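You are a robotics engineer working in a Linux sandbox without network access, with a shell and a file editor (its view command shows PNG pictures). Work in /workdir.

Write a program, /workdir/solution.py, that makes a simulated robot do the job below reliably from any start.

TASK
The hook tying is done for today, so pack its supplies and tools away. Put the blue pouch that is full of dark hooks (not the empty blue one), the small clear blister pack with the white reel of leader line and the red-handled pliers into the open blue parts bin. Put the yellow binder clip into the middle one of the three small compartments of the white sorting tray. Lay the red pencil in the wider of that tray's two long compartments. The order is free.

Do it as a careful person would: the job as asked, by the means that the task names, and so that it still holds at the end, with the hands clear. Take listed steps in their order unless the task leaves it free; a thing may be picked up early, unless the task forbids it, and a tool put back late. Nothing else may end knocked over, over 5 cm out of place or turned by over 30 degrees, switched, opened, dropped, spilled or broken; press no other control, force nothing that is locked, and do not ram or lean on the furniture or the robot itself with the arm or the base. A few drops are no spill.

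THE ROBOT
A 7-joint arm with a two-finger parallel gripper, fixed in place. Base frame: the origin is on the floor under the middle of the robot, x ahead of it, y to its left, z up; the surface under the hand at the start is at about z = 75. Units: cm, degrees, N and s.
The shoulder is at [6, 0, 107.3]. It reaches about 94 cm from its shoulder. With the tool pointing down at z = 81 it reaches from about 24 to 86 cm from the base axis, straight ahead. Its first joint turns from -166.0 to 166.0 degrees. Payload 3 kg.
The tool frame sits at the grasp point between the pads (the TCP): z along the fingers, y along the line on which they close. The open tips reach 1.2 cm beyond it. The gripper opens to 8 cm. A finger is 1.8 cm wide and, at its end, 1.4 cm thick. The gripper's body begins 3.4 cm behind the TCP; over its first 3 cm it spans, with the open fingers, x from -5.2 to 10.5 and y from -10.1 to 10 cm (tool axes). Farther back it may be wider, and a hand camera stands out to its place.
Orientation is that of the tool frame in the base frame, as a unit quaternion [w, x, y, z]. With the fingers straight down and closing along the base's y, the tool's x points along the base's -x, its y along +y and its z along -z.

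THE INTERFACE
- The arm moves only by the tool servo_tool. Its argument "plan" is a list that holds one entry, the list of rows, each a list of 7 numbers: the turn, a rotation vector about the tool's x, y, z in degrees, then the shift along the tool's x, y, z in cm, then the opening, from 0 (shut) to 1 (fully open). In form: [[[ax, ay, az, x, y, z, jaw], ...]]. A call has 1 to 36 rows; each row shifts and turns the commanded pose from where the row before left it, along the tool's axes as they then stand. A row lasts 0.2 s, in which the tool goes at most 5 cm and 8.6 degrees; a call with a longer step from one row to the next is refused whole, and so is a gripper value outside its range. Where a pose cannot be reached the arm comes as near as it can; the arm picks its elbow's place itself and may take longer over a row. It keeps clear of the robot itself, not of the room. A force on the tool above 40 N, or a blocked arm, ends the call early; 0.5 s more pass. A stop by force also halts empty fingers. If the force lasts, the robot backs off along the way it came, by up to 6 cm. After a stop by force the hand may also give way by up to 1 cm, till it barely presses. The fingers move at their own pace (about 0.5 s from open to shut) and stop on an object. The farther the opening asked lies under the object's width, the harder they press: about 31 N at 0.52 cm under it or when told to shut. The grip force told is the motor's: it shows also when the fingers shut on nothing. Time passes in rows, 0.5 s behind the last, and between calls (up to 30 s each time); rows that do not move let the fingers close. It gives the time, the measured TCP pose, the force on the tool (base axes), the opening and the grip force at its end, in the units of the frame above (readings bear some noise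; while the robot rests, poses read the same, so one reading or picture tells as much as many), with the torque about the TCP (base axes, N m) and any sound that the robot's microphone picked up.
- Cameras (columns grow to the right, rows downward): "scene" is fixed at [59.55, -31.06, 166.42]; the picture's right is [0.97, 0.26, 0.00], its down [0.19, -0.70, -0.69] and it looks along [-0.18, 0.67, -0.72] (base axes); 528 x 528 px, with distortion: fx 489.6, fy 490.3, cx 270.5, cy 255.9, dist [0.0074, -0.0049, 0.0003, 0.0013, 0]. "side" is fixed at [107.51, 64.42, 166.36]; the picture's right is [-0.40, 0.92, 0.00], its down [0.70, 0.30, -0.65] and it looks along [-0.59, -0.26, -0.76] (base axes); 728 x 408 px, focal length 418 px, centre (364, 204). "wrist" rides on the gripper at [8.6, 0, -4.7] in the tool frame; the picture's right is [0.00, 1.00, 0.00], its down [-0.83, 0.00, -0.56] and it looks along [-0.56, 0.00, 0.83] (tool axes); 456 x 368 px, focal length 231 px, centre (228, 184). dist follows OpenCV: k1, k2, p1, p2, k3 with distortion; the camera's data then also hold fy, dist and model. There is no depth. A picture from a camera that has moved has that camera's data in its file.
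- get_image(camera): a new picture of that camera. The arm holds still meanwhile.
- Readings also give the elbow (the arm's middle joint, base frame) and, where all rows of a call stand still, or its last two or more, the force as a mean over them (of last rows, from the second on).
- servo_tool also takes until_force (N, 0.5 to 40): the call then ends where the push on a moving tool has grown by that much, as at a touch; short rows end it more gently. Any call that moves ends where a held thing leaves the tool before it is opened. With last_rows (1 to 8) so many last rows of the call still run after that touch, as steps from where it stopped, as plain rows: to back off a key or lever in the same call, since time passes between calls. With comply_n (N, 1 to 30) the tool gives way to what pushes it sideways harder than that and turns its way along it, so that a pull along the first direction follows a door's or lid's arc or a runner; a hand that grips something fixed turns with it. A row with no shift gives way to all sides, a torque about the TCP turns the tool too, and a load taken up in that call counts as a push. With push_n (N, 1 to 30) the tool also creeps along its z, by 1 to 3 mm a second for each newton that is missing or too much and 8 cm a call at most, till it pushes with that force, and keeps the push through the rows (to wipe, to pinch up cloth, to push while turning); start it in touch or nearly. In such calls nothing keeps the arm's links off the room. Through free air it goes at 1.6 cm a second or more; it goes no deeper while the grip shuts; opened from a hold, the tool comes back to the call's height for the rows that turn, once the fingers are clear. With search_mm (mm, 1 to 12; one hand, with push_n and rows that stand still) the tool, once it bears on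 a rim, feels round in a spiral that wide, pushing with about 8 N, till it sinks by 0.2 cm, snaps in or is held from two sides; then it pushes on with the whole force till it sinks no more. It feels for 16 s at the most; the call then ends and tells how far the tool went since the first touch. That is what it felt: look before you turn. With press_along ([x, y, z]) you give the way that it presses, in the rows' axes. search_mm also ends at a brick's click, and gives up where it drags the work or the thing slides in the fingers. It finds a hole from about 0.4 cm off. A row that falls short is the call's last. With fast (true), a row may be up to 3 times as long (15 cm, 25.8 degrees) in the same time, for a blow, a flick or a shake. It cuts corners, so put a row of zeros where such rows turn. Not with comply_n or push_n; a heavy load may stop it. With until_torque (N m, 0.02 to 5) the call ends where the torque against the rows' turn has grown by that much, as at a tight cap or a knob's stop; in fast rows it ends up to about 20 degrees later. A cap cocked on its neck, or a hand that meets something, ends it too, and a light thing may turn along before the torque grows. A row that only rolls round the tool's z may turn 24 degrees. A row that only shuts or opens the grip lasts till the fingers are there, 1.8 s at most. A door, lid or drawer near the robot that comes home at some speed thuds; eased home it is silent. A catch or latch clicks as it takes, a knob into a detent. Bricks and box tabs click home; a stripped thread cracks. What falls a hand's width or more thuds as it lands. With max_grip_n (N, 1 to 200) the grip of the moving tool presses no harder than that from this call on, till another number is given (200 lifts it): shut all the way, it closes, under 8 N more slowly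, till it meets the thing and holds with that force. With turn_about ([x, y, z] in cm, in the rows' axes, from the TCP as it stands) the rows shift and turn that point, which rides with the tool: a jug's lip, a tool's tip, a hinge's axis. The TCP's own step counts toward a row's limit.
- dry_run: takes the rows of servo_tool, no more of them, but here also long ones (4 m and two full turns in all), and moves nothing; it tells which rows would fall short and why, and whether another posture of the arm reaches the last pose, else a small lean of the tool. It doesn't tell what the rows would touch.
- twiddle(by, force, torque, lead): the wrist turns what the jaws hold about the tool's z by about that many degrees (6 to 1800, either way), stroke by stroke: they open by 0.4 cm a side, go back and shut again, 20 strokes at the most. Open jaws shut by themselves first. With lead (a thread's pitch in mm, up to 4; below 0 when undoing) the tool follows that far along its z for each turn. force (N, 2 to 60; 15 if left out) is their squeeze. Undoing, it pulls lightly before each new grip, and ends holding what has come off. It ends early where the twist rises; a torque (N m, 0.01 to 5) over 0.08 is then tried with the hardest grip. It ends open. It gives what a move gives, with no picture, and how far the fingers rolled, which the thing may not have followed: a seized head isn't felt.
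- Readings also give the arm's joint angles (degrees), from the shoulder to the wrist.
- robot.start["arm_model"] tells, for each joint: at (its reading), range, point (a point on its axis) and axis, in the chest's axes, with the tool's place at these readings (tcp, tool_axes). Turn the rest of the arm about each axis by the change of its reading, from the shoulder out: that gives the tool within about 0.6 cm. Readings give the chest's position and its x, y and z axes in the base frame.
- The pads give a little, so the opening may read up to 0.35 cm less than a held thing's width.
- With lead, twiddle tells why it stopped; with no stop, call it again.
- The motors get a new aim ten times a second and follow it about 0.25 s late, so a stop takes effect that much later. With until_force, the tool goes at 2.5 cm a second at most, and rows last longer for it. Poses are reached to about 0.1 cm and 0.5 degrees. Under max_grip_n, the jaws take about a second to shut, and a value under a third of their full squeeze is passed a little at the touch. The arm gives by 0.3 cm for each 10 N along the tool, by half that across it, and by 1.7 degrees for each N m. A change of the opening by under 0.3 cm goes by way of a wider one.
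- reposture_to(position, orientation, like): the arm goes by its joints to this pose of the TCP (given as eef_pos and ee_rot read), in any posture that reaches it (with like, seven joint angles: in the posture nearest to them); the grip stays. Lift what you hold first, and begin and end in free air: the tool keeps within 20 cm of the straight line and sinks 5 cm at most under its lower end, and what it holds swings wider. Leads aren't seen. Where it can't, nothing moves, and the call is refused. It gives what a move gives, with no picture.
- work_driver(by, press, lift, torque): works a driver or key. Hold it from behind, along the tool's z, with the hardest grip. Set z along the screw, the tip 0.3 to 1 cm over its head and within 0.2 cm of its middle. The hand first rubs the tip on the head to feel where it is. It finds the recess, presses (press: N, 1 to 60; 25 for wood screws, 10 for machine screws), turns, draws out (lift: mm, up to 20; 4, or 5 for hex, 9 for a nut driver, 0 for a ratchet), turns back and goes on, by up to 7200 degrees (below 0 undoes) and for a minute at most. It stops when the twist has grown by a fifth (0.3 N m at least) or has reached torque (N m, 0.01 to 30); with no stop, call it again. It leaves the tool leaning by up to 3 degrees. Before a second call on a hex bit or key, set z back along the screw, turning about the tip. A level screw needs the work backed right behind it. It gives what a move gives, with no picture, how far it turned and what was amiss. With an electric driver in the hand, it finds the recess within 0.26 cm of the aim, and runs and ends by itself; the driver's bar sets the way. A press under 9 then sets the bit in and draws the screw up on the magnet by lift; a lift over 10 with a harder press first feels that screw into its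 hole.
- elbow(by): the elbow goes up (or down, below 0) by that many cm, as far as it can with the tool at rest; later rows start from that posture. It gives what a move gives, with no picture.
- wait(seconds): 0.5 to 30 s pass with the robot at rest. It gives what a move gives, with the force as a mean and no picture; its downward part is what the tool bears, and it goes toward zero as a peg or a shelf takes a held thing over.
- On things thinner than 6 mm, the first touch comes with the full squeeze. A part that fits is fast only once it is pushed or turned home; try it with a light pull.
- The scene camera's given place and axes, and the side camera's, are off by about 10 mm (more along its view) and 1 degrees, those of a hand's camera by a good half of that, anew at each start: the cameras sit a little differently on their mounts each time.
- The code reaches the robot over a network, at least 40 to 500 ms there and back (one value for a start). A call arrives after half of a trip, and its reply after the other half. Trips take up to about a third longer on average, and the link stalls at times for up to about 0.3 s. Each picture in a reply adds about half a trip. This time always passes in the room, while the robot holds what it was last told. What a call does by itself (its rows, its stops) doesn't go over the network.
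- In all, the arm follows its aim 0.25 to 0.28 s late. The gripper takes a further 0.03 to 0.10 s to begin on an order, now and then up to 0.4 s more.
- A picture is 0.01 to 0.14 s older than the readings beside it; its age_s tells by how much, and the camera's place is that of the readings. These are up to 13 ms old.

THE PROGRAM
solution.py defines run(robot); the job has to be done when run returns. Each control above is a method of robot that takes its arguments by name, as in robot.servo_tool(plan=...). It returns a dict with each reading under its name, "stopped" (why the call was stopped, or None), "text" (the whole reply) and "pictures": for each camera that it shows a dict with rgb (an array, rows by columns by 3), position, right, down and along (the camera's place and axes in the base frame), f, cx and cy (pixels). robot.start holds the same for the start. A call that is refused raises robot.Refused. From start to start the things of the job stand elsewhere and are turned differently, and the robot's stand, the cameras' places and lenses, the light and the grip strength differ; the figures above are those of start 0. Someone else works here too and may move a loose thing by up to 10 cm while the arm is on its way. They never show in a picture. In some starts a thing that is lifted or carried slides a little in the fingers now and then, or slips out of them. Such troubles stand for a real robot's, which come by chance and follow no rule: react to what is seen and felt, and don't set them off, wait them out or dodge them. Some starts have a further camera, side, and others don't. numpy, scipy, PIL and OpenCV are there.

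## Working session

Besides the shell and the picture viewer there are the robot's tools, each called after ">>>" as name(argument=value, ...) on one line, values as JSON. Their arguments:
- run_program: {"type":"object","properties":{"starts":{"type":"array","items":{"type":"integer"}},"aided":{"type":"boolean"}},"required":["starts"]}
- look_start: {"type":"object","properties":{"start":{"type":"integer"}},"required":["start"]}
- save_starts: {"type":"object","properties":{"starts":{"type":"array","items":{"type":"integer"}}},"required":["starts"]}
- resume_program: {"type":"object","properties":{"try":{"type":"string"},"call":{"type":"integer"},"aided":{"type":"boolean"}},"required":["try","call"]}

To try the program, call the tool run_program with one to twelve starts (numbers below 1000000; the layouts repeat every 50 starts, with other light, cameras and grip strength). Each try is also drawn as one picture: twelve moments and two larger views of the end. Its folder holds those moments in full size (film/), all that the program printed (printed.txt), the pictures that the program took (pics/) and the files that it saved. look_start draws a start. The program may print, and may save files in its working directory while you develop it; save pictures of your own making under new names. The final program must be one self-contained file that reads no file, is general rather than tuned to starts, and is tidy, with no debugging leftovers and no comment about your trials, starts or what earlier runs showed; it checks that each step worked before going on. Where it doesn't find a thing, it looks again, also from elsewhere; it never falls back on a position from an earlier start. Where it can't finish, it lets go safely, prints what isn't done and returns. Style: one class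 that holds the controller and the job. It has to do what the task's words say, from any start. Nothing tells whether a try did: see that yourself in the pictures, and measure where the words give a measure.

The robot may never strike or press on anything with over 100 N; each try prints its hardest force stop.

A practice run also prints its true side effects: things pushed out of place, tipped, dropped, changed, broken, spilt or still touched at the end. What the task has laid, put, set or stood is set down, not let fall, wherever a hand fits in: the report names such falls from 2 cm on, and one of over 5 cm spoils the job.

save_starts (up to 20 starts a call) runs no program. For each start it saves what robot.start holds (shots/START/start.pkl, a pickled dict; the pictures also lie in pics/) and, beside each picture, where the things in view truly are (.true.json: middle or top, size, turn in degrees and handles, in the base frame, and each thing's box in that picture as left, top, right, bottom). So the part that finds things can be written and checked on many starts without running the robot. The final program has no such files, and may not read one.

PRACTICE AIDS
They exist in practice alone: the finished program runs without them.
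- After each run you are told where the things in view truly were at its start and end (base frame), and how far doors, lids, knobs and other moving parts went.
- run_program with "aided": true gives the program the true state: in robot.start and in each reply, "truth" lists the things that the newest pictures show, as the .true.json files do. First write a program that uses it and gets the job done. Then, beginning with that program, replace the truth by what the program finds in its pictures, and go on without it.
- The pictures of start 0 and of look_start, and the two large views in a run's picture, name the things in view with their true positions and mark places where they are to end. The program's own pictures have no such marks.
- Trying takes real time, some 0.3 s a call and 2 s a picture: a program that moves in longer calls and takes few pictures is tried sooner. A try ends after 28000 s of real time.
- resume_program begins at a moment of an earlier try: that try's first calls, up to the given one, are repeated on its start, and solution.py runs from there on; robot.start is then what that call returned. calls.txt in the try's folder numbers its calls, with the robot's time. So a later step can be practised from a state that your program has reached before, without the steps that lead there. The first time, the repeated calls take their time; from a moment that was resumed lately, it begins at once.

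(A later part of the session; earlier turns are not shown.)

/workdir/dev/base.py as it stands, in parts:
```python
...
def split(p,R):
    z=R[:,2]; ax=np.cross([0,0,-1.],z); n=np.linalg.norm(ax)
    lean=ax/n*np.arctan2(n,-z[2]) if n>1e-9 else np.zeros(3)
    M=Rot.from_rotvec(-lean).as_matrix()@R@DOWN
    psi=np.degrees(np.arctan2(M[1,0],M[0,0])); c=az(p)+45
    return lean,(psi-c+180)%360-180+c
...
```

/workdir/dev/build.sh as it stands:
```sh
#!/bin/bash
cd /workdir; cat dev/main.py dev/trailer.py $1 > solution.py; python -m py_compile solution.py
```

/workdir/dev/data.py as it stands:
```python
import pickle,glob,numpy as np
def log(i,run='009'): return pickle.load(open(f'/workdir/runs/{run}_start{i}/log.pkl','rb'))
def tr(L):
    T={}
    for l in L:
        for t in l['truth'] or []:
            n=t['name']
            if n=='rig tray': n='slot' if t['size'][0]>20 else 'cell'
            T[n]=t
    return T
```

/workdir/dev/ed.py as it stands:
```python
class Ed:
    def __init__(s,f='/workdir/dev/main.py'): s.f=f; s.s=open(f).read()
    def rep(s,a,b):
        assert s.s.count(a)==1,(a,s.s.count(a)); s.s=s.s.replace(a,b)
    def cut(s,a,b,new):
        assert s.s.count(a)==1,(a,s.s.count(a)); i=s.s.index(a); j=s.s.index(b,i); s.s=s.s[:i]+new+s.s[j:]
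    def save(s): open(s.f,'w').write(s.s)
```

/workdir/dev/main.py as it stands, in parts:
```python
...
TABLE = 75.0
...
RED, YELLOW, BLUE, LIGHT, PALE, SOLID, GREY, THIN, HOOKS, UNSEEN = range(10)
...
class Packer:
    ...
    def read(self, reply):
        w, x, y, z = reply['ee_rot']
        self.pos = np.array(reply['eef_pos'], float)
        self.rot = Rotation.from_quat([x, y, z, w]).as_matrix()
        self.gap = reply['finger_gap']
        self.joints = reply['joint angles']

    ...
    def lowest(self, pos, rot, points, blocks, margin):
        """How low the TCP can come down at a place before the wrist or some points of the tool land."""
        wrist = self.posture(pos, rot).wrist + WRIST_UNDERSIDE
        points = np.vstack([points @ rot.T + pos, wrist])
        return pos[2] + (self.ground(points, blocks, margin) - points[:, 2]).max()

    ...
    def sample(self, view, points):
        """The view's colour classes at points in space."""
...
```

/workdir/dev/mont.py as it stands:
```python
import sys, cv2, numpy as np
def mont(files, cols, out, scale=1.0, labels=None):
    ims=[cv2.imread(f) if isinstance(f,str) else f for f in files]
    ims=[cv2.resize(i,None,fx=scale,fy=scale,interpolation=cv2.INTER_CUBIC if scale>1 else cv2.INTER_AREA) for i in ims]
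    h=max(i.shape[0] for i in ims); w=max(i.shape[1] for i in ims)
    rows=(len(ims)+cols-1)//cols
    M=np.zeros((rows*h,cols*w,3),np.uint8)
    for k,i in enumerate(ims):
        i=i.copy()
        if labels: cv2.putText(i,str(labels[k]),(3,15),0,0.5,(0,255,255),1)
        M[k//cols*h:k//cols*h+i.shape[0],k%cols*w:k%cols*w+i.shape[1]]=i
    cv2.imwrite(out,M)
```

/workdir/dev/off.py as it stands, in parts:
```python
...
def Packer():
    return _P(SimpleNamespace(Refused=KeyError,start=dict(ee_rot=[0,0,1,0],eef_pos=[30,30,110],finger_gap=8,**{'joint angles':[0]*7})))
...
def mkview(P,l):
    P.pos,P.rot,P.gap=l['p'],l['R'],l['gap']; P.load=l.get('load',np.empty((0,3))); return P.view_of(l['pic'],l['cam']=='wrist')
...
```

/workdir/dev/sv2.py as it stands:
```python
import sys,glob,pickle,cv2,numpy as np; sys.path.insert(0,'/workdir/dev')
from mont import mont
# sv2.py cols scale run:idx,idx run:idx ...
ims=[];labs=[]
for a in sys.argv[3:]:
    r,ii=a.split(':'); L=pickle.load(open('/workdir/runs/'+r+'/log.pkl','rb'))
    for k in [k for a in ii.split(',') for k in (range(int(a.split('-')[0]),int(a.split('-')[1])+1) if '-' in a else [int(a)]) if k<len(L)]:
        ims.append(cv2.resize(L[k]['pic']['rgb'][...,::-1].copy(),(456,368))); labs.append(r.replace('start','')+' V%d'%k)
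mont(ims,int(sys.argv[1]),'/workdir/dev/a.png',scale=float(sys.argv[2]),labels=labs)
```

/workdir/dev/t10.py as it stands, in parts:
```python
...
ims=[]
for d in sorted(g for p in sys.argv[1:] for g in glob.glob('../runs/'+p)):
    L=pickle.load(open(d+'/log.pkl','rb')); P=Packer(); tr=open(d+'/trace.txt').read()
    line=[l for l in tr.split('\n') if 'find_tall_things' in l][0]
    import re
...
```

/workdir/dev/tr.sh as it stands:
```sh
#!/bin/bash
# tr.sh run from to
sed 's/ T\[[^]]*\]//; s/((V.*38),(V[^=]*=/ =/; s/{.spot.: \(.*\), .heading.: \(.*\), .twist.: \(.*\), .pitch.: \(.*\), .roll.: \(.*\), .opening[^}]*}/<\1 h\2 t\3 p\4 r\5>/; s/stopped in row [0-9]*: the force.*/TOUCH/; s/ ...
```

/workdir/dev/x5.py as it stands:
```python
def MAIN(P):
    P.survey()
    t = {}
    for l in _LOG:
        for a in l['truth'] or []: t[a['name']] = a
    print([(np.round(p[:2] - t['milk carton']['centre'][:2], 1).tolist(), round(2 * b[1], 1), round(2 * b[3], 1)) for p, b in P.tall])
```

View /workdir/dev/a.png

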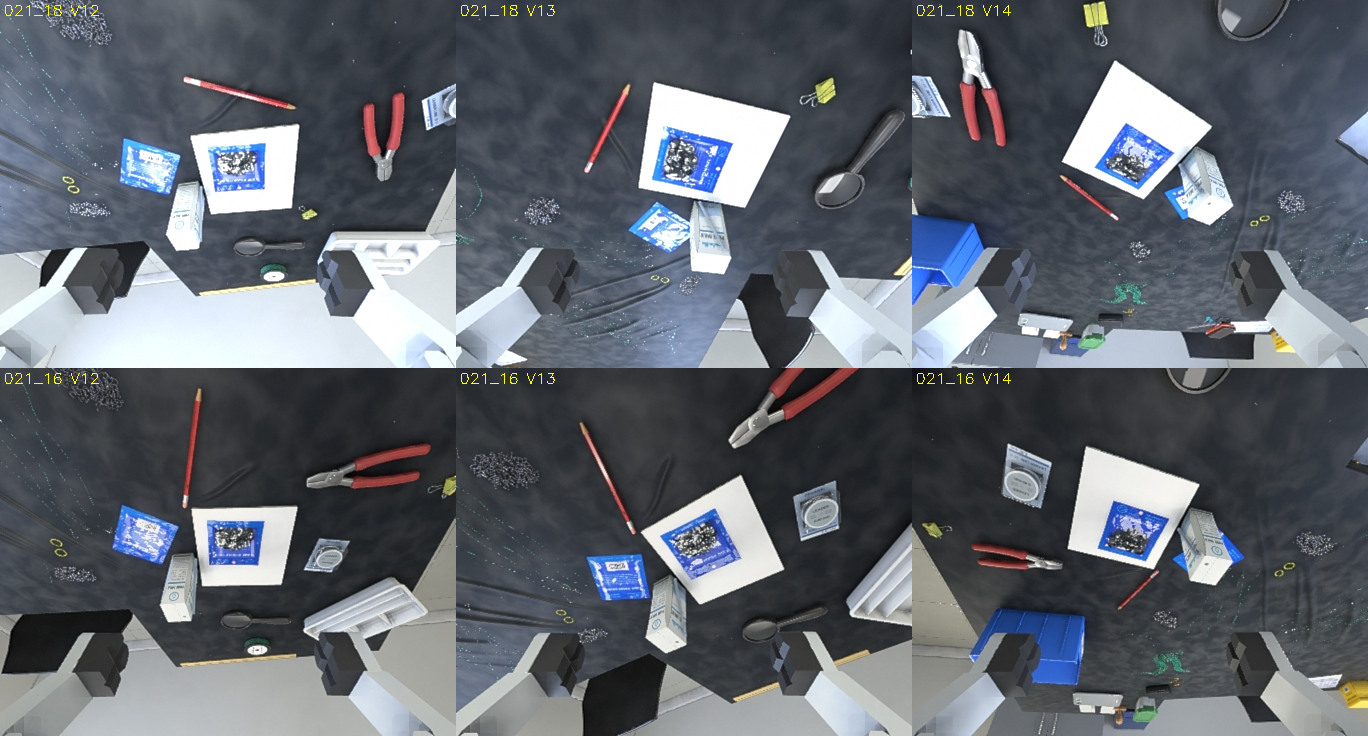

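```bash
cd /workdir/dev; cat > t11.py <<'E'
from off import *
import glob,re
out=[]
for d in sorted(g for p in sys.argv[1:] for g in glob.glob('../runs/'+p)):
    tr=open(d+'/trace.txt').read()
    line=[l for l in tr.split('\n') if 'find_tall_things' in l]
    if not line: continue
    L=pickle.load(open(d+'/log.pkl','rb')); P=Packer()
    ids=[int(x) for x in re.findall(r'V(\d+)',line[0])]
    views=[]
    for k in ids:
        P.mount=L[k]['mount']; views.append(mkview(P,L[k]))
    P.mount=L[ids[-1]]['mount']; centre=L[ids[-1]]['where']['pouch']
    c=[t['centre'] for l in L for t in (l['truth'] or []) if t['name']=='milk carton'][0]
    step=.5; u,v=np.meshgrid(*[np.arange(-24,24.1,step)]*2); misses=0*u; votes=0*u; dark=0*u; top=0*u
    for view,z in itertools.product(views,(3.,6.,9.,11.6)):
        maps=P.sample(view,np.dstack([u+centre[0],v+centre[1],np.full(u.shape,TABLE+z)])); seen=maps[...,UNSEEN]<.01
        light=cv2.morphologyEx(maps[...,LIGHT],cv2.MORPH_CLOSE,np.ones((3,3),np.uint8)); misses+=seen&(light<.3); votes+=seen
        solid=cv2.morphologyEx(maps[...,SOLID],cv2.MORPH_CLOSE,np.ones((3,3),np.uint8)); dark+=seen&(solid<.3); top+=seen*(z>10)
    s=[]
    for f in (misses<=.04*votes, misses==0, (misses<=.08*votes)&(dark==0)):
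        f=(f&(top>=3)).astype(np.uint8); a=[0,0]
        for ct in cv2.findContours(f,cv2.RETR_EXTERNAL,cv2.CHAIN_APPROX_NONE)[0]:
            (col,row),_,_=cv2.minAreaRect(ct); k=int(np.hypot(centre[0]-24+col*step-c[0],centre[1]-24+row*step-c[1])>3); a[k]=max(a[k],cv2.contourArea(ct)*step**2)
        s.append('%2.0f/%.0f'%tuple(a))
    out.append(d.split('/')[-1].replace('start','')+' '+' '.join(s))
for i in range(0,len(out),4): print(' | '.join(out[i:i+4]))
E
export OMP_NUM_THREADS=1; python t11.py "01[345]*" "02[01]*"
```

```text
013_10 33/0 33/0 35/3 | 013_11 34/2 34/2 35/12 | 013_4 28/0 28/0 29/1 | 013_6 32/0 32/0 33/1
013_8 29/3 29/3 29/21 | 014_1 30/2 30/2 31/4 | 014_12 28/0 28/0 28/1 | 014_2 31/0 31/0 32/2
014_5 29/0 29/0 30/0 | 014_7 31/0 31/0 32/0 | 014_9 30/0 30/0 30/0 | 015_1 31/3 31/3 32/10
015_12 28/0 28/0 28/0 | 015_13 30/0 30/0 31/2 | 015_14 31/0 31/0 32/2 | 015_2 30/0 30/0 31/3
015_5 27/0 27/0 28/0 | 015_7 31/0 31/0 32/0 | 015_9 29/0 29/0 29/0 | 020_15 29/2 29/2 30/3
020_16 27/5 27/5 27/6 | 020_17 33/0 33/0 34/0 | 020_18 31/14 31/14 33/24 | 020_19 28/0 28/0 29/1
020_20 32/2 32/2 33/7 | 020_21 34/0 34/0 36/0 | 020_22 30/0 30/0 30/2 | 020_23 31/0 31/0 33/1
020_24 31/0 31/0 32/4 | 021_12 26/0 25/0 26/0 | 021_16 27/0 25/0 26/0 | 021_17 30/0 28/0 29/0
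021_18 30/1 28/0 28/0 | 021_68 30/0 27/0 28/0
```

```bash
cd /workdir; cat > dev/e13.py <<'E'
from ed import Ed
e=Ed()
e.rep("(3.0, 6.0, 9.0, 11.0)","(3.0, 6.0, 9.0, 11.6)")
e.rep("if cv2.contourArea(contour) * step ** 2 > 4:","if cv2.contourArea(contour) * step ** 2 > 9:")
e.rep("(0, 5, -5, 8, -8, 11, -11, 20)","(0, 5, -5, 9, -9, 12, -12, 20)")
e.rep("""                pos[2] = self.lowest(pos, rot, points, blocks, 0.4 if container == 'tray' else 0.6) + 0.3
""","""                margin = 0.4 if container == 'tray' else 0.7
                pos[2] = self.lowest(pos, rot, points, blocks, margin) + 0.4 * margin
""")
e.save()
E
cd dev; python e13.py; cd ..; dev/build.sh
```

```text
(no output)
```

>>> run_program(starts=[25,26,27,28,29,30,31,32,33,34], aided=true)

```text
start 25: the program ran to its end; ended at 308 s after 148 calls; force stops 0; side effects: none; picture: runs/022_start25/film.png
truly, at the start (base frame, cm): hook pouch middle [50.5, 60.3, 76.0]; leader line pack middle [35.9, 49.7, 76.0], turned -42.0 degrees; binder clip middle [9.2, 46.4, 75.4], turned 115.0 degrees; rig tray top [0.2, 75.8, 75.4], turned 163.0 degrees; pliers middle [34.6, 24.2, 75.8], turned 125.0 degrees; pencil middle [67.5, 45.6, 75.4], turned 138.0 degrees; rig tray top [-1.5, 70.1, 75.4], turned 163.0 degrees; clip jaw middle [9.6, 45.4, 75.9], turned to -0.0 degrees (shut 0.0, open 24.0)
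truly, at the end (base frame, cm): hook pouch middle [74.9, 22.0, 78.4]; leader line pack middle [72.4, 16.5, 77.7], turned 180.0 degrees; binder clip middle [0.4, 76.0, 75.8], turned 72.0 degrees; rig tray top [0.3, 75.8, 75.4], turned 163.0 degrees; pliers middle [70.5, 18.0, 76.2], turned -1.0 degrees; pencil middle [-1.3, 70.2, 75.8], turned 163.0 degrees; rig tray top [-1.4, 70.1, 75.4], turned 163.0 degrees; sorting tray middle [-0.8, 72.1, 76.7], turned 163.0 degrees; clip jaw middle [0.1, 75.0, 76.3], turned to -0.0 degrees (shut 0.0, open 24.0)
truly, parts that move: clip jaw turns from 0 (shut) to 24 (open) degrees: -0 at the start, -0 to -0 on the way, -0 at the end
Trouble: the pack did not stay in place
Everything is put away.

start 26: the program ran to its end; ended at 249 s after 123 calls; force stops 0; side effects: none; picture: runs/022_start26/film.png
truly, at the start (base frame, cm): hook pouch middle [57.5, 53.2, 76.0]; blue bin top [69.2, 25.0, 75.4], turned -44.0 degrees; leader line pack middle [43.1, 36.1, 76.0], turned 45.0 degrees; binder clip middle [33.4, 35.1, 75.4], turned 125.0 degrees; rig tray top [12.1, 64.7, 75.4], turned 113.0 degrees; pliers middle [34.7, 23.2, 75.8], turned -62.0 degrees; pencil middle [60.9, 38.9, 75.5], turned -151.0 degrees; rig tray top [6.7, 62.4, 75.4], turned 113.0 degrees; clip jaw middle [33.9, 34.3, 75.9], turned to -0.0 degrees (shut 0.0, open 24.0)
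truly, at the end (base frame, cm): hook pouch middle [66.8, 22.4, 80.5]; blue bin top [69.4, 24.6, 75.4], turned -47.0 degrees; leader line pack middle [68.4, 21.9, 77.9], turned 43.0 degrees; binder clip middle [12.3, 64.8, 75.8], turned 112.0 degrees; rig tray top [12.1, 64.7, 75.4], turned 113.0 degrees; pliers middle [68.6, 24.8, 76.2], turned -136.0 degrees; pencil middle [6.7, 63.0, 75.8], turned -66.0 degrees; rig tray top [6.7, 62.4, 75.4], turned 113.0 degrees; sorting tray middle [8.6, 63.2, 76.7], turned 113.0 degrees; clip jaw middle [12.7, 63.9, 76.3], turned to -0.0 degrees (shut 0.0, open 24.0)
truly, parts that move: clip jaw turns from 0 (shut) to 24 (open) degrees: -0 at the start, -0 to -0 on the way, -0 at the end
Everything is put away.

start 27: the program ran to its end; ended at 271 s after 126 calls; force stops 0; side effects: none; picture: runs/022_start27/film.png
truly, at the start (base frame, cm): hook pouch middle [57.5, 60.3, 76.0]; leader line pack middle [33.1, 57.9, 76.0], turned -77.0 degrees; binder clip middle [35.0, 34.3, 75.4], turned -161.0 degrees; rig tray top [12.8, 61.5, 75.4], turned 48.0 degrees; pliers middle [57.7, 25.1, 75.8], turned 2.0 degrees; pencil middle [64.1, 39.1, 75.4], turned 131.0 degrees; rig tray top [8.4, 65.4, 75.4], turned 48.0 degrees
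truly, at the end (base frame, cm): hook pouch middle [84.9, 11.3, 79.5]; leader line pack middle [82.2, 10.6, 77.7], turned 175.0 degrees; binder clip middle [12.9, 61.3, 75.8], turned 138.0 degrees; rig tray top [12.8, 61.5, 75.4], turned 48.0 degrees; pliers middle [80.3, 11.9, 76.2], turned -6.0 degrees; pencil middle [9.1, 65.9, 75.8], turned -132.0 degrees; rig tray top [8.4, 65.4, 75.4], turned 48.0 degrees; clip jaw middle [13.6, 60.6, 76.3], turned to -0.0 degrees (shut 0.0, open 24.0); sorting tray middle [9.9, 64.0, 76.7], turned 48.0 degrees
truly, parts that move: clip jaw turns from 0 (shut) to 24 (open) degrees: -0 at the start, -0 to -0 on the way, -0 at the end
Everything is put away.

start 28: the program ran to its end; ended at 334 s after 145 calls; force stops 0; side effects: none; picture: runs/022_start28/film.png
truly, at the start (base frame, cm): hook pouch middle [83.3, -3.1, 76.0]; blue bin top [63.2, -42.6, 75.4], turned 83.0 degrees; leader line pack middle [65.0, 9.1, 76.0], turned -16.0 degrees; binder clip middle [46.0, -11.1, 75.4], turned 178.0 degrees; rig tray top [55.2, 37.9, 75.4], turned -97.0 degrees; pliers middle [56.3, -17.6, 75.8], turned -171.0 degrees; pencil middle [83.4, -34.1, 75.4], turned 86.0 degrees; rig tray top [61.1, 37.1, 75.4], turned -97.0 degrees
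truly, at the end (base frame, cm): hook pouch middle [64.6, -43.6, 79.8]; leader line pack middle [65.5, -44.2, 77.8], turned -7.0 degrees; binder clip middle [55.3, 38.1, 76.5], turned -95.0 degrees; rig tray top [55.2, 37.9, 75.4], turned -97.0 degrees; pliers middle [64.2, -42.1, 76.2], turned 173.0 degrees; pencil middle [61.2, 36.8, 75.8], turned 83.0 degrees; rig tray top [61.1, 37.1, 75.4], turned -97.0 degrees; clip jaw middle [55.4, 38.7, 75.5], turned to -0.0 degrees (shut 0.0, open 24.0); sorting tray middle [59.0, 37.4, 76.7], turned -97.0 degrees
truly, parts that move: clip jaw turns from 0 (shut) to 24 (open) degrees: -0 at the start, -0 to -0 on the way, -0 at the end
Trouble: stopped in row 10: the held thing left the tool; the commanded pose is now the measured one
Everything is put away.

start 29: the program ran to its end; ended at 317 s after 138 calls; force stops 0; side effects: none; picture: runs/022_start29/film.png
truly, at the start (base frame, cm): hook pouch middle [54.0, 56.7, 76.0]; blue bin top [71.0, 8.8, 75.4], turned 139.0 degrees; leader line pack middle [23.4, 57.5, 76.0], turned -140.0 degrees; binder clip middle [25.2, 43.4, 75.4], turned 138.0 degrees; rig tray top [-1.6, 66.6, 75.4], turned -48.0 degrees; pliers middle [45.3, 31.4, 75.8], turned 132.0 degrees; pencil middle [73.4, 39.0, 75.4], turned -4.0 degrees; rig tray top [2.9, 70.6, 75.4], turned -48.0 degrees; sorting tray middle [1.3, 69.2, 76.7], turned -48.0 degrees
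truly, at the end (base frame, cm): hook pouch middle [70.2, 14.1, 79.1]; blue bin top [71.0, 8.8, 75.4], turned 139.0 degrees; leader line pack middle [72.3, 9.2, 78.1], turned -167.0 degrees; rig tray top [-1.5, 66.7, 75.4], turned -48.0 degrees; pliers middle [71.9, 8.6, 76.2], turned 49.0 degrees; pencil middle [3.3, 70.2, 75.8], turned 132.0 degrees; rig tray top [2.9, 70.6, 75.4], turned -48.0 degrees; clip jaw middle [-0.7, 65.8, 76.3], turned to -0.0 degrees (shut 0.0, open 24.0); sorting tray middle [1.3, 69.2, 76.7], turned -48.0 degrees
truly, parts that move: clip jaw turns from 0 (shut) to 24 (open) degrees: -0 at the start, -0 to -0 on the way, -0 at the end
Trouble: the pencil did not stay in place
Everything is put away.

start 30: the program ran to its end; ended at 268 s after 123 calls; force stops 0; side effects: none; picture: runs/022_start30/film.png
truly, at the start (base frame, cm): hook pouch middle [78.3, 6.9, 76.0]; blue bin top [61.0, -32.6, 75.4], turned 42.0 degrees; leader line pack middle [59.8, 3.7, 76.0], turned -30.0 degrees; binder clip middle [41.8, 13.1, 75.4], turned -116.0 degrees; rig tray top [55.2, 44.1, 75.4], turned 98.0 degrees; pliers middle [43.1, -5.2, 75.8], turned 59.0 degrees; pencil middle [76.5, -35.5, 75.4], turned 91.0 degrees; rig tray top [49.3, 43.3, 75.4], turned 98.0 degrees; clip jaw middle [42.2, 14.0, 75.9], turned to -0.0 degrees (shut 0.0, open 24.0); foam board middle [77.0, 9.7, 75.3], turned -99.0 degrees
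truly, at the end (base frame, cm): hook pouch middle [62.3, -32.9, 79.6]; blue bin top [61.0, -32.6, 75.4], turned 42.0 degrees; leader line pack middle [61.4, -35.4, 77.8], turned -49.0 degrees; binder clip middle [55.1, 44.2, 75.8], turned -82.0 degrees; rig tray top [55.2, 44.1, 75.4], turned 98.0 degrees; pliers middle [60.4, -33.1, 76.2], turned -48.0 degrees; pencil middle [49.4, 43.1, 75.8], turned 99.0 degrees; rig tray top [49.3, 43.3, 75.4], turned 98.0 degrees; sorting tray middle [51.4, 43.6, 76.7], turned 98.0 degrees; clip jaw middle [55.0, 45.2, 76.3], turned to -0.0 degrees (shut 0.0, open 24.0)
truly, parts that move: clip jaw turns from 0 (shut) to 24 (open) degrees: -0 at the start, -0 to -0 on the way, -0 at the end
Everything is put away.

start 31: the program ran to its end; ended at 286 s after 135 calls; force stops 0; side effects: none; picture: runs/022_start31/film.png
truly, at the start (base frame, cm): hook pouch middle [54.0, 63.8, 76.0]; leader line pack middle [43.1, 49.9, 76.0], turned 99.0 degrees; binder clip middle [27.7, 51.0, 75.4], turned -141.0 degrees; rig tray top [7.5, 70.7, 75.4], turned -156.0 degrees; pliers middle [51.6, 39.0, 75.8], turned -154.0 degrees; pencil middle [73.0, 45.5, 75.4], turned -11.0 degrees; rig tray top [9.9, 65.2, 75.4], turned -156.0 degrees; clip jaw middle [28.5, 51.7, 75.9], turned to -0.0 degrees (shut 0.0, open 24.0)
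truly, at the end (base frame, cm): hook pouch middle [70.2, 25.7, 80.2]; leader line pack middle [70.2, 24.9, 77.8], turned -37.0 degrees; binder clip middle [7.8, 71.2, 75.8], turned 114.0 degrees; rig tray top [7.8, 70.8, 75.4], turned -156.0 degrees; pliers middle [67.8, 26.7, 76.2], turned -17.0 degrees; pencil middle [9.4, 65.3, 75.8], turned 24.0 degrees; rig tray top [10.1, 65.4, 75.4], turned -156.0 degrees; sorting tray middle [9.3, 67.3, 76.7], turned -156.0 degrees; clip jaw middle [8.2, 70.3, 76.3], turned to -0.0 degrees (shut 0.0, open 24.0)
truly, parts that move: clip jaw turns from 0 (shut) to 24 (open) degrees: -0 at the start, -0 to -0 on the way, -0 at the end
Trouble: the pencil did not stay in place
Everything is put away.

start 32: the program ran to its end; ended at 511 s after 254 calls; force stops 2, the hardest at 40 N; side effects: none; picture: runs/022_start32/film.png
truly, at the start (base frame, cm): hook pouch middle [54.0, 56.7, 76.0]; blue bin top [66.8, 11.7, 75.4], turned -49.0 degrees; leader line pack middle [39.2, 45.5, 76.0], turned -141.0 degrees; binder clip middle [25.9, 51.3, 75.4], turned -34.0 degrees; rig tray top [2.9, 62.9, 75.4], turned -44.0 degrees; pliers middle [56.1, 30.6, 75.8], turned 14.0 degrees; pencil middle [72.1, 48.6, 75.4], turned -133.0 degrees; rig tray top [7.0, 67.1, 75.4], turned -44.0 degrees
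truly, at the end (base frame, cm): hook pouch middle [64.1, 8.9, 77.9]; blue bin top [67.4, 10.4, 75.4], turned -52.0 degrees; leader line pack middle [67.0, 7.3, 76.4], turned -145.0 degrees; binder clip middle [2.0, 65.3, 76.5], turned 66.0 degrees; rig tray top [2.9, 62.9, 75.4], turned -44.0 degrees; pliers middle [63.3, 12.8, 76.8], turned 52.0 degrees; pencil middle [7.2, 66.8, 75.8], turned 136.0 degrees; rig tray top [7.0, 67.1, 75.4], turned -44.0 degrees; parts bin middle [67.4, 10.4, 81.2], turned -52.0 degrees
truly, parts that move: clip jaw turns from 0 (shut) to 24 (open) degrees: -0 at the start, -0 to -0 on the way, -0 at the end
Trouble: stopped in row 14: the held thing left the tool; the commanded pose is now the measured one
Trouble: a finger landed on something beside the pliers
Trouble: a finger landed on something beside the pliers
Trouble: no proper hold on the pliers
Trouble: no proper hold on the pliers
Trouble: stopped in row 8: the held thing left the tool; the commanded pose is now the measured one
Trouble: no proper hold on the clip
Trouble: no proper hold on the pliers
Everything is put away.

start 33: the program ran to its end; ended at 283 s after 137 calls; force stops 0; side effects: none; picture: runs/022_start33/film.png
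truly, at the start (base frame, cm): hook pouch middle [54.0, 56.8, 76.0]; blue bin top [79.8, 14.0, 75.4], turned -152.0 degrees; leader line pack middle [42.8, 43.9, 76.0], turned 20.0 degrees; binder clip middle [23.9, 42.9, 75.4], turned -109.0 degrees; rig tray top [16.3, 54.6, 75.4], turned 48.0 degrees; pliers middle [34.8, 30.0, 75.8], turned -19.0 degrees; pencil middle [74.7, 41.6, 75.4], turned 176.0 degrees; rig tray top [11.8, 58.6, 75.4], turned 48.0 degrees; clip jaw middle [24.3, 43.9, 75.9], turned to -0.0 degrees (shut 0.0, open 24.0)
truly, at the end (base frame, cm): hook pouch middle [80.4, 11.0, 78.1]; blue bin top [79.8, 14.0, 75.4], turned -152.0 degrees; leader line pack middle [77.3, 15.8, 77.8], turned -64.0 degrees; binder clip middle [16.0, 55.3, 75.8], turned 136.0 degrees; rig tray top [16.3, 54.7, 75.4], turned 48.0 degrees; pliers middle [80.2, 14.4, 76.2], turned 118.0 degrees; pencil middle [11.7, 58.5, 75.8], turned 49.0 degrees; rig tray top [11.9, 58.6, 75.4], turned 48.0 degrees; clip jaw middle [16.8, 54.6, 76.3], turned to -0.0 degrees (shut 0.0, open 24.0); sorting tray middle [13.5, 57.2, 76.7], turned 48.0 degrees
truly, parts that move: clip jaw turns from 0 (shut) to 24 (open) degrees: -0 at the start, -0 to -0 on the way, -0 at the end
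Trouble: the pack did not stay in place
Everything is put away.

start 34: the program ran to its end; ended at 296 s after 138 calls; force stops 0; side effects: none; picture: runs/022_start34/film.png
truly, at the start (base frame, cm): hook pouch middle [46.9, 56.7, 76.0]; blue bin top [68.0, 9.3, 75.4], turned -177.0 degrees; leader line pack middle [36.4, 40.8, 76.0], turned -115.0 degrees; binder clip middle [25.4, 34.5, 75.4], turned 178.0 degrees; rig tray top [5.9, 59.7, 75.4], turned 66.0 degrees; pliers middle [31.8, 24.8, 75.8], turned 52.0 degrees; pencil middle [59.0, 38.8, 75.4], turned -66.0 degrees; rig tray top [0.5, 62.1, 75.4], turned 66.0 degrees; clip jaw middle [26.4, 34.4, 75.9], turned to -0.0 degrees (shut 0.0, open 24.0)
truly, at the end (base frame, cm): hook pouch middle [70.4, 14.2, 77.8]; blue bin top [68.0, 9.3, 75.4], turned -177.0 degrees; leader line pack middle [65.6, 11.9, 77.8], turned 96.0 degrees; binder clip middle [5.7, 59.3, 75.8], turned 161.0 degrees; rig tray top [5.9, 59.7, 75.4], turned 66.0 degrees; pliers middle [68.7, 9.8, 76.2], turned 93.0 degrees; pencil middle [0.4, 62.3, 75.8], turned -114.0 degrees; rig tray top [0.5, 62.1, 75.4], turned 66.0 degrees; clip jaw middle [6.6, 59.0, 76.3], turned to -0.0 degrees (shut 0.0, open 24.0); sorting tray middle [2.4, 61.2, 76.7], turned 66.0 degrees
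truly, parts that move: clip jaw turns from 0 (shut) to 24 (open) degrees: -0 at the start, -0 to -0 on the way, -0 at the end
Trouble: the pencil did not stay in place
Everything is put away.
```

```bash
cd /workdir; W=120 dev/tr.sh 022_start32 | sed 's/ q\[[^]]*\]//' | grep -v "choose_place\|choose_grip\|^find\|^ *> recover\|elbow" | sed -n '/deliver(pliers/,/find(pack)/p' | grep -v "^ #.*g[78]\.[09].* $" | head -90
```

```text
> deliver(pliers,<(-1.5, 0) h0 t0 p0 r0>)
 #44 t98 p[65.05, 10.62, 93.51] g0.00 F[-1.0, 0.3, -0.6] stopped in row 14: the held th
! deliver RuntimeError('stopped in row 14: the held thing left the tool; the commanded pose is now the measured one')
 #45 t99 p[65.04, 10.64, 93.52] g0.00 F[0.7, -0.8, -0.1] 
 #46 t101 p[65.04, 10.64, 93.52] g1.19 F[0.3, 0.5, 0.1] 
 #47 t103 p[65.12, 10.59, 99.45] g1.19 F[-0.5, 0.6, 0.6] 
> find(bin)
 match(bin,V19,[ 66.77 11.68 75. 310.66],14) = (1.00,[ 66.79 11.67 75. 310.68])
> find(pliers)
 match(pliers,V20,[61.8 17.95 75.29 13.94],14) = (0.78,[60.54 25.02 75. 21.6 ])
 match(pliers,V21,[60.54 25.02 75. 21.6 ],14) = (0.77,[60.52 25.01 75. 20.72])
> drag_free(pliers)
 #54 t122 p[55.73, 23.47, 85.56] g0.00 F[-0.6, 0.3, -0.5] 
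 #56 t125 p[55.77, 23.53, 79.72] g0.00 F[-0.8, 0.8, -0.1] 
 #57 t128 p[55.77, 23.67, 76.61] g0.00 F[0.2, -0.5, -0.2] 
 #58 t133 p[53.43, 27.49, 76.51] g0.00 F[-0.1, -1.3, 0.4] 
 #59 t134 p[53.37, 27.47, 78.58] g0.00 F[0.7, 0.0, -0.3] 
 #60 t136 p[53.37, 27.47, 78.57] g1.21 F[0.2, -1.4, -0.2] 
 #61 t138 p[53.53, 27.43, 84.54] g1.21 F[0.4, -0.3, 0.4] 
> find(bin)
 match(bin,V22,[ 66.79 11.67 75. 310.68],14) = (1.00,[ 66.78 11.66 75. 310.57])
> find(pliers)
 match(pliers,V23,[59.4 26.96 75. 20.72],14) = (0.78,[60.44 25.27 75. 1.4 ])
> pick(pliers,<(0.8, 0) h0 t-30 p-10 r0>)
 #70 t155 p[60.95, 25.29, 77.76] g8.00 F[0.2, 0.1, 0.9] TOUCH
! pick RuntimeError('a finger landed on something beside the pliers')
> find(bin)
 match(bin,V26,[ 66.78 11.66 75. 310.57],14) = (1.00,[ 66.75 11.66 75. 310.65])
> find(pliers)
 match(pliers,V27,[60.35 25.34 75.32 1.58],14) = (0.77,[60.4 25.28 75. 1.4 ])
> pick(pliers,<(0.8, 0) h0 t-30 p-10 r0>)
 #80 t174 p[60.95, 25.31, 77.78] g8.00 F[-0.9, 0.4, 0.5] TOUCH
! pick RuntimeError('a finger landed on something beside the pliers')
> find(bin)
 match(bin,V30,[ 66.75 11.66 75. 310.65],14) = (1.00,[ 66.74 11.64 75. 310.64])
> find(pliers)
 match(pliers,V31,[60.32 25.35 75.31 1.74],14) = (0.77,[60.46 25.32 75. 2.06])
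> pick(pliers,<(0.8, 0) h0 t-30 p-10 r6>)
 #92 t195 p[60.95, 25.56, 77.32] g8.00 F[-0.4, 0.1, 0.3] TOUCH
 #94 t198 p[60.88, 25.57, 77.94] g0.00 F[-0.3, 0.0, 1.6] TOUCH
 #95 t199 p[60.91, 25.61, 77.94] g0.00 F[-0.3, -0.1, 0.4] 
 #96 t200 p[60.91, 25.61, 77.94] g0.00 F[-0.7, -0.3, 0.1] 
! pick RuntimeError('no proper hold on the pliers')
 #97 t202 p[60.96, 25.62, 77.95] g1.19 F[0.4, -0.7, 0.4] 
 #98 t204 p[60.9, 25.56, 84.0] g1.19 F[-0.3, 0.5, 0.1] 
> find(bin)
 match(bin,V34,[ 66.74 11.64 75. 310.64],14) = (1.00,[ 66.75 11.66 75. 310.66])
> find(pliers)
 match(pliers,V35,[60.28 25.48 75.28 3.3 ],14) = (0.87,[59.67 23.8 75. 7.47])
> pick(pliers,<(-2.8, 0) h0 t-30 p-10 r0>)
 #107 t221 p[56.89, 23.59, 77.57] g8.01 F[0.4, -0.4, -0.1] TOUCH
 #109 t224 p[56.9, 23.58, 77.78] g0.01 F[0.6, 0.3, 0.3] 
! pick RuntimeError('no proper hold on the pliers')
 #110 t225 p[56.9, 23.58, 77.78] g1.21 F[-0.9, -0.3, 0.4] 
 #111 t227 p[56.9, 23.5, 83.74] g1.21 F[0.1, 0.9, -0.4] 
> find(bin)
 match(bin,V38,[ 66.75 11.66 75. 310.66],14) = (1.00,[ 66.79 11.66 75. 310.62])
> lies_in_place(pliers)
 match(bin,V39,[ 66.79 11.66 75. 310.62],12) = (1.00,[ 66.78 11.66 75. 310.67])
 shows_inside(pliers,V39) = False
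 match(bin,V40,[ 66.78 11.66 75. 310.67],12) = (1.00,[ 66.79 11.63 74.9 310.69])
 shows_inside(pliers,V40) = False
 match(bin,V41,[ 66.79 11.63 74.9 310.69],12) = (1.00,[ 66.79 11.68 75. 310.66])
 shows_inside(pliers,V41) = False
lies_in_place = False
> find(pack)
> deliver(pliers,<(-0.3, 0) h0 t-30 p-10 r0>)
 #247 t496 p[66.34, 10.62, 93.46] g5.02 F[-0.3, 0.2, -1.8] 
 #249 t501 p[66.35, 10.59, 84.61] g5.02 F[-0.1, -1.1, -2.1] 
 #250 t503 p[66.35, 10.6, 84.63] g6.23 F[-0.6, -0.2, 0.0] 
 #251 t505 p[66.39, 10.56, 93.4] g6.23 F[-0.1, 0.6, -0.1] 
> lies_in_place(pliers)
 match(bin,V78,[ 67.01 11.1 75. 309.07],12) = (1.00,[ 67.33 10.42 74.97 308.05])
 shows_inside(pliers,V78) = True
lies_in_place = True
#254 t510 p[54.75, 10.64, 109.88] g7.98 F[-0.3, -0.1, -0.5] 
mount [ 0.64 0.15 -0.08 -0.25 -0.95 0.67] cpu 71
```

View /workdir/runs/022_start32/film.png

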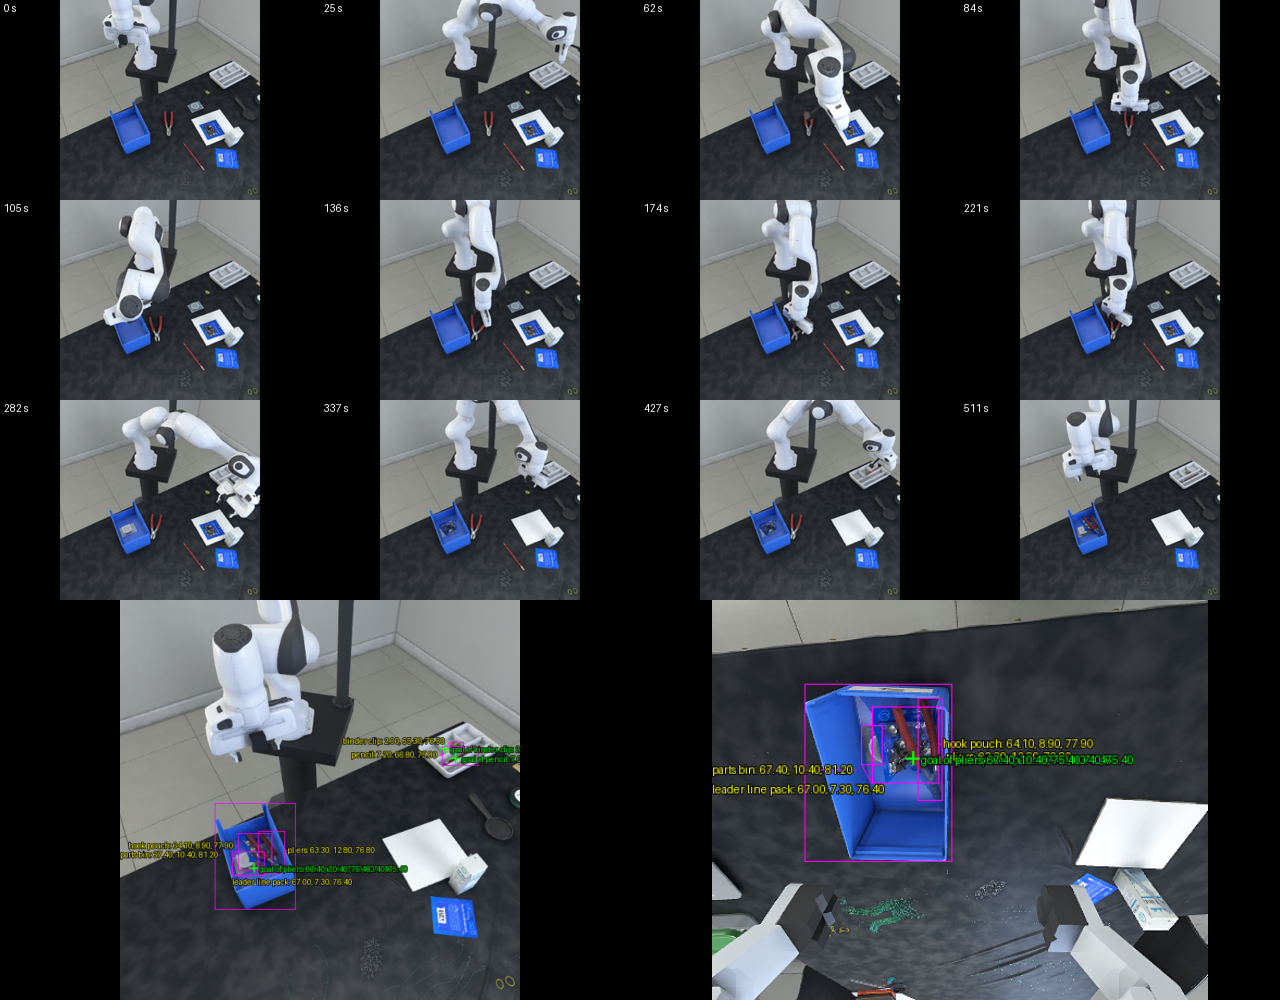

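```bash
cd /workdir; python dev/sv2.py 4 0.8 022_start32:21,23,24,25,31,33,35,37;  W=120 dev/tr.sh 022_start32 | sed 's/ q\[[^]]*\]//' | grep -v "choose_place\|choose_grip\|^find\|^ *> recover\|elbow" | sed -n '/pick(clip/,$p' | grep -v "^ #.*g[78]\.[09].* $" | grep -v "pencil" | head -60 | cut -c1-100
```

```text
> pick(clip,<(0, 0) h0 t0 p0 r0>)
 #159 t337 p[25.09, 52.12, 85.02] g4.69 F[0.1, 0.1, -0.4] 
 #161 t339 p[25.17, 52.13, 79.6] g4.69 F[0.1, -0.1, 0.3] 
 #163 t342 p[25.14, 52.1, 77.16] g4.69 F[0.6, 0.9, 0.3] 
 #164 t344 p[25.17, 52.14, 76.23] g4.69 F[-0.2, 0.3, -0.4] 
 #165 t345 p[25.16, 52.14, 76.35] g4.69 F[-0.3, -0.3, 0.0] 
 #166 t346 p[25.16, 52.14, 76.34] g2.46 F[-0.1, -0.2, -0.1] 
 #167 t348 p[25.05, 52.07, 78.38] g2.46 F[-0.5, -0.1, 0.5] 
> deliver(clip,<(0, 0) h0 t0 p0 r0>)
 #168 t350 p[21.03, 54.05, 80.79] g0.00 F[-1.7, -0.2, -0.1] stopped in row 8: the held thi
! deliver RuntimeError('stopped in row 8: the held thing left the tool; the commanded pose is now th
 #169 t352 p[21.05, 54.06, 80.79] g0.00 F[-0.2, 0.4, -0.2] 
 #170 t353 p[21.05, 54.06, 80.79] g0.58 F[-0.7, 0.4, 0.4] 
 #171 t355 p[21.07, 54.14, 86.74] g0.58 F[-0.4, -0.1, -0.6] 
> find(tray)
 match(tray,V56,[ 5.44 65.61 75. 316.05],14) = (1.00,[ 5.41 65.59 75. 316.03])
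> find(clip)
 match(clip,V57,[ 24.89 51.98 75. 325.15],14) = (0.98,[ 25.42 52.59 75. 337.25])
> pick(clip,<(0, 0) h0 t0 p0 r0>)
 #176 t364 p[25.46, 52.63, 85.29] g4.61 F[0.6, 0.1, 0.7] 
 #178 t366 p[25.49, 52.58, 79.78] g4.61 F[0.5, -0.4, 0.5] 
 #180 t369 p[25.45, 52.58, 77.41] g4.61 F[-0.5, 0.4, 0.6] 
 #181 t371 p[25.46, 52.56, 76.47] g4.61 F[-0.7, 1.2, 0.1] 
 #182 t372 p[25.47, 52.55, 76.47] g2.44 F[0.2, -0.3, -0.3] 
 #183 t374 p[25.42, 52.49, 78.37] g2.44 F[-0.2, -0.1, -0.3] 
> deliver(clip,<(0, 0) h0 t0 p0 r0>)
 #184 t380 p[3.62, 62.03, 84.38] g0.81 F[0.1, 0.5, 0.2] 
! deliver RuntimeError('no proper hold on the clip')
 #187 t383 p[3.62, 62.02, 84.38] g0.01 F[0.2, 0.8, 0.6] stopped in row 1: the held thing 
 #188 t384 p[3.62, 62.02, 84.38] g0.01 F[-0.9, -0.5, 0.4] 
 #189 t386 p[3.62, 62.02, 84.38] g0.01 F[0.4, -0.9, -0.3] 
 #190 t387 p[3.62, 62.02, 84.38] g0.61 F[-0.6, -0.6, -0.4] 
 #191 t389 p[3.52, 61.98, 90.52] g0.61 F[-1.1, -0.4, -0.4] 
> find(tray)
 match(tray,V61,[ 5.41 65.59 75. 316.03],14) = (1.00,[ 5.45 65.62 75. 316.02])
> find(clip)
 match(clip,V62,[ 10.96 58.83 75.05 336.05],14) = (0.86,[ 1.53 64.35 75. 66.52])
 match(clip,V63,[ 1.53 64.35 75. 66.52],14) = (0.88,[ 1.49 64.4 75. 68.87])
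> lies_in_place(clip)
 match(tray,V64,[ 5.45 65.62 75. 316.02],12) = (1.00,[ 5.42 65.6 74.94 316.01])
 match(clip,V64,[ 5.42 65.6 74.94 316.01],11,75.40) = (0.84,[ 1.44 64.28 75.4 66.16])
 shows_inside(clip,V64) = True
lies_in_place = True
 #202 t410 p[67.6, 43.78, 85.32] g2.58 F[-0.7, 0.1, -0.9] 
 #204 t412 p[67.56, 43.73, 79.69] g2.58 F[0.4, 0.0, -0.4] 
 #206 t414 p[67.49, 43.7, 77.38] g2.58 F[0.6, -0.6, 0.1] 
 #207 t416 p[67.55, 43.7, 76.43] g2.58 F[-0.5, 0.3, -0.2] 
 #208 t418 p[67.55, 43.69, 76.25] g2.58 F[0.1, -0.3, 0.8] 
 #209 t419 p[67.55, 43.69, 76.25] g0.63 F[-1.2, -0.7, -1.2] 
 #210 t421 p[67.61, 43.75, 78.25] g0.63 F[-0.1, -0.1, -1.0] 
 #211 t427 p[2.84, 71.04, 84.81] g0.63 F[0.0, 0.0, 0.5] 
 #213 t431 p[2.83, 71.02, 79.87] g0.63 F[-0.1, 0.2, -0.1] 
 #214 t432 p[2.83, 71.02, 79.85] g1.82 F[-0.3, -0.1, 0.7] 
 #215 t434 p[2.69, 70.99, 84.78] g1.82 F[-0.4, 0.3, 0.2] 
 match(tray,V69,[ 5.42 65.6 74.94 316.01],12) = (1.00,[ 5.46 65.6 75. 316. ])
lies_in_place = True
> find(pliers)
 match(pliers,V70,[59.7 23.77 74.94 7.29],14) = (0.87,[59.75 23.82 75. 7.52])
> pick(pliers,<(-1.5, 0) h0 t-30 p-10 r6>)
 #228 t462 p[58.2, 23.89, 77.79] g0.00 F[-0.9, -1.3, 5.2] TOUCH
```

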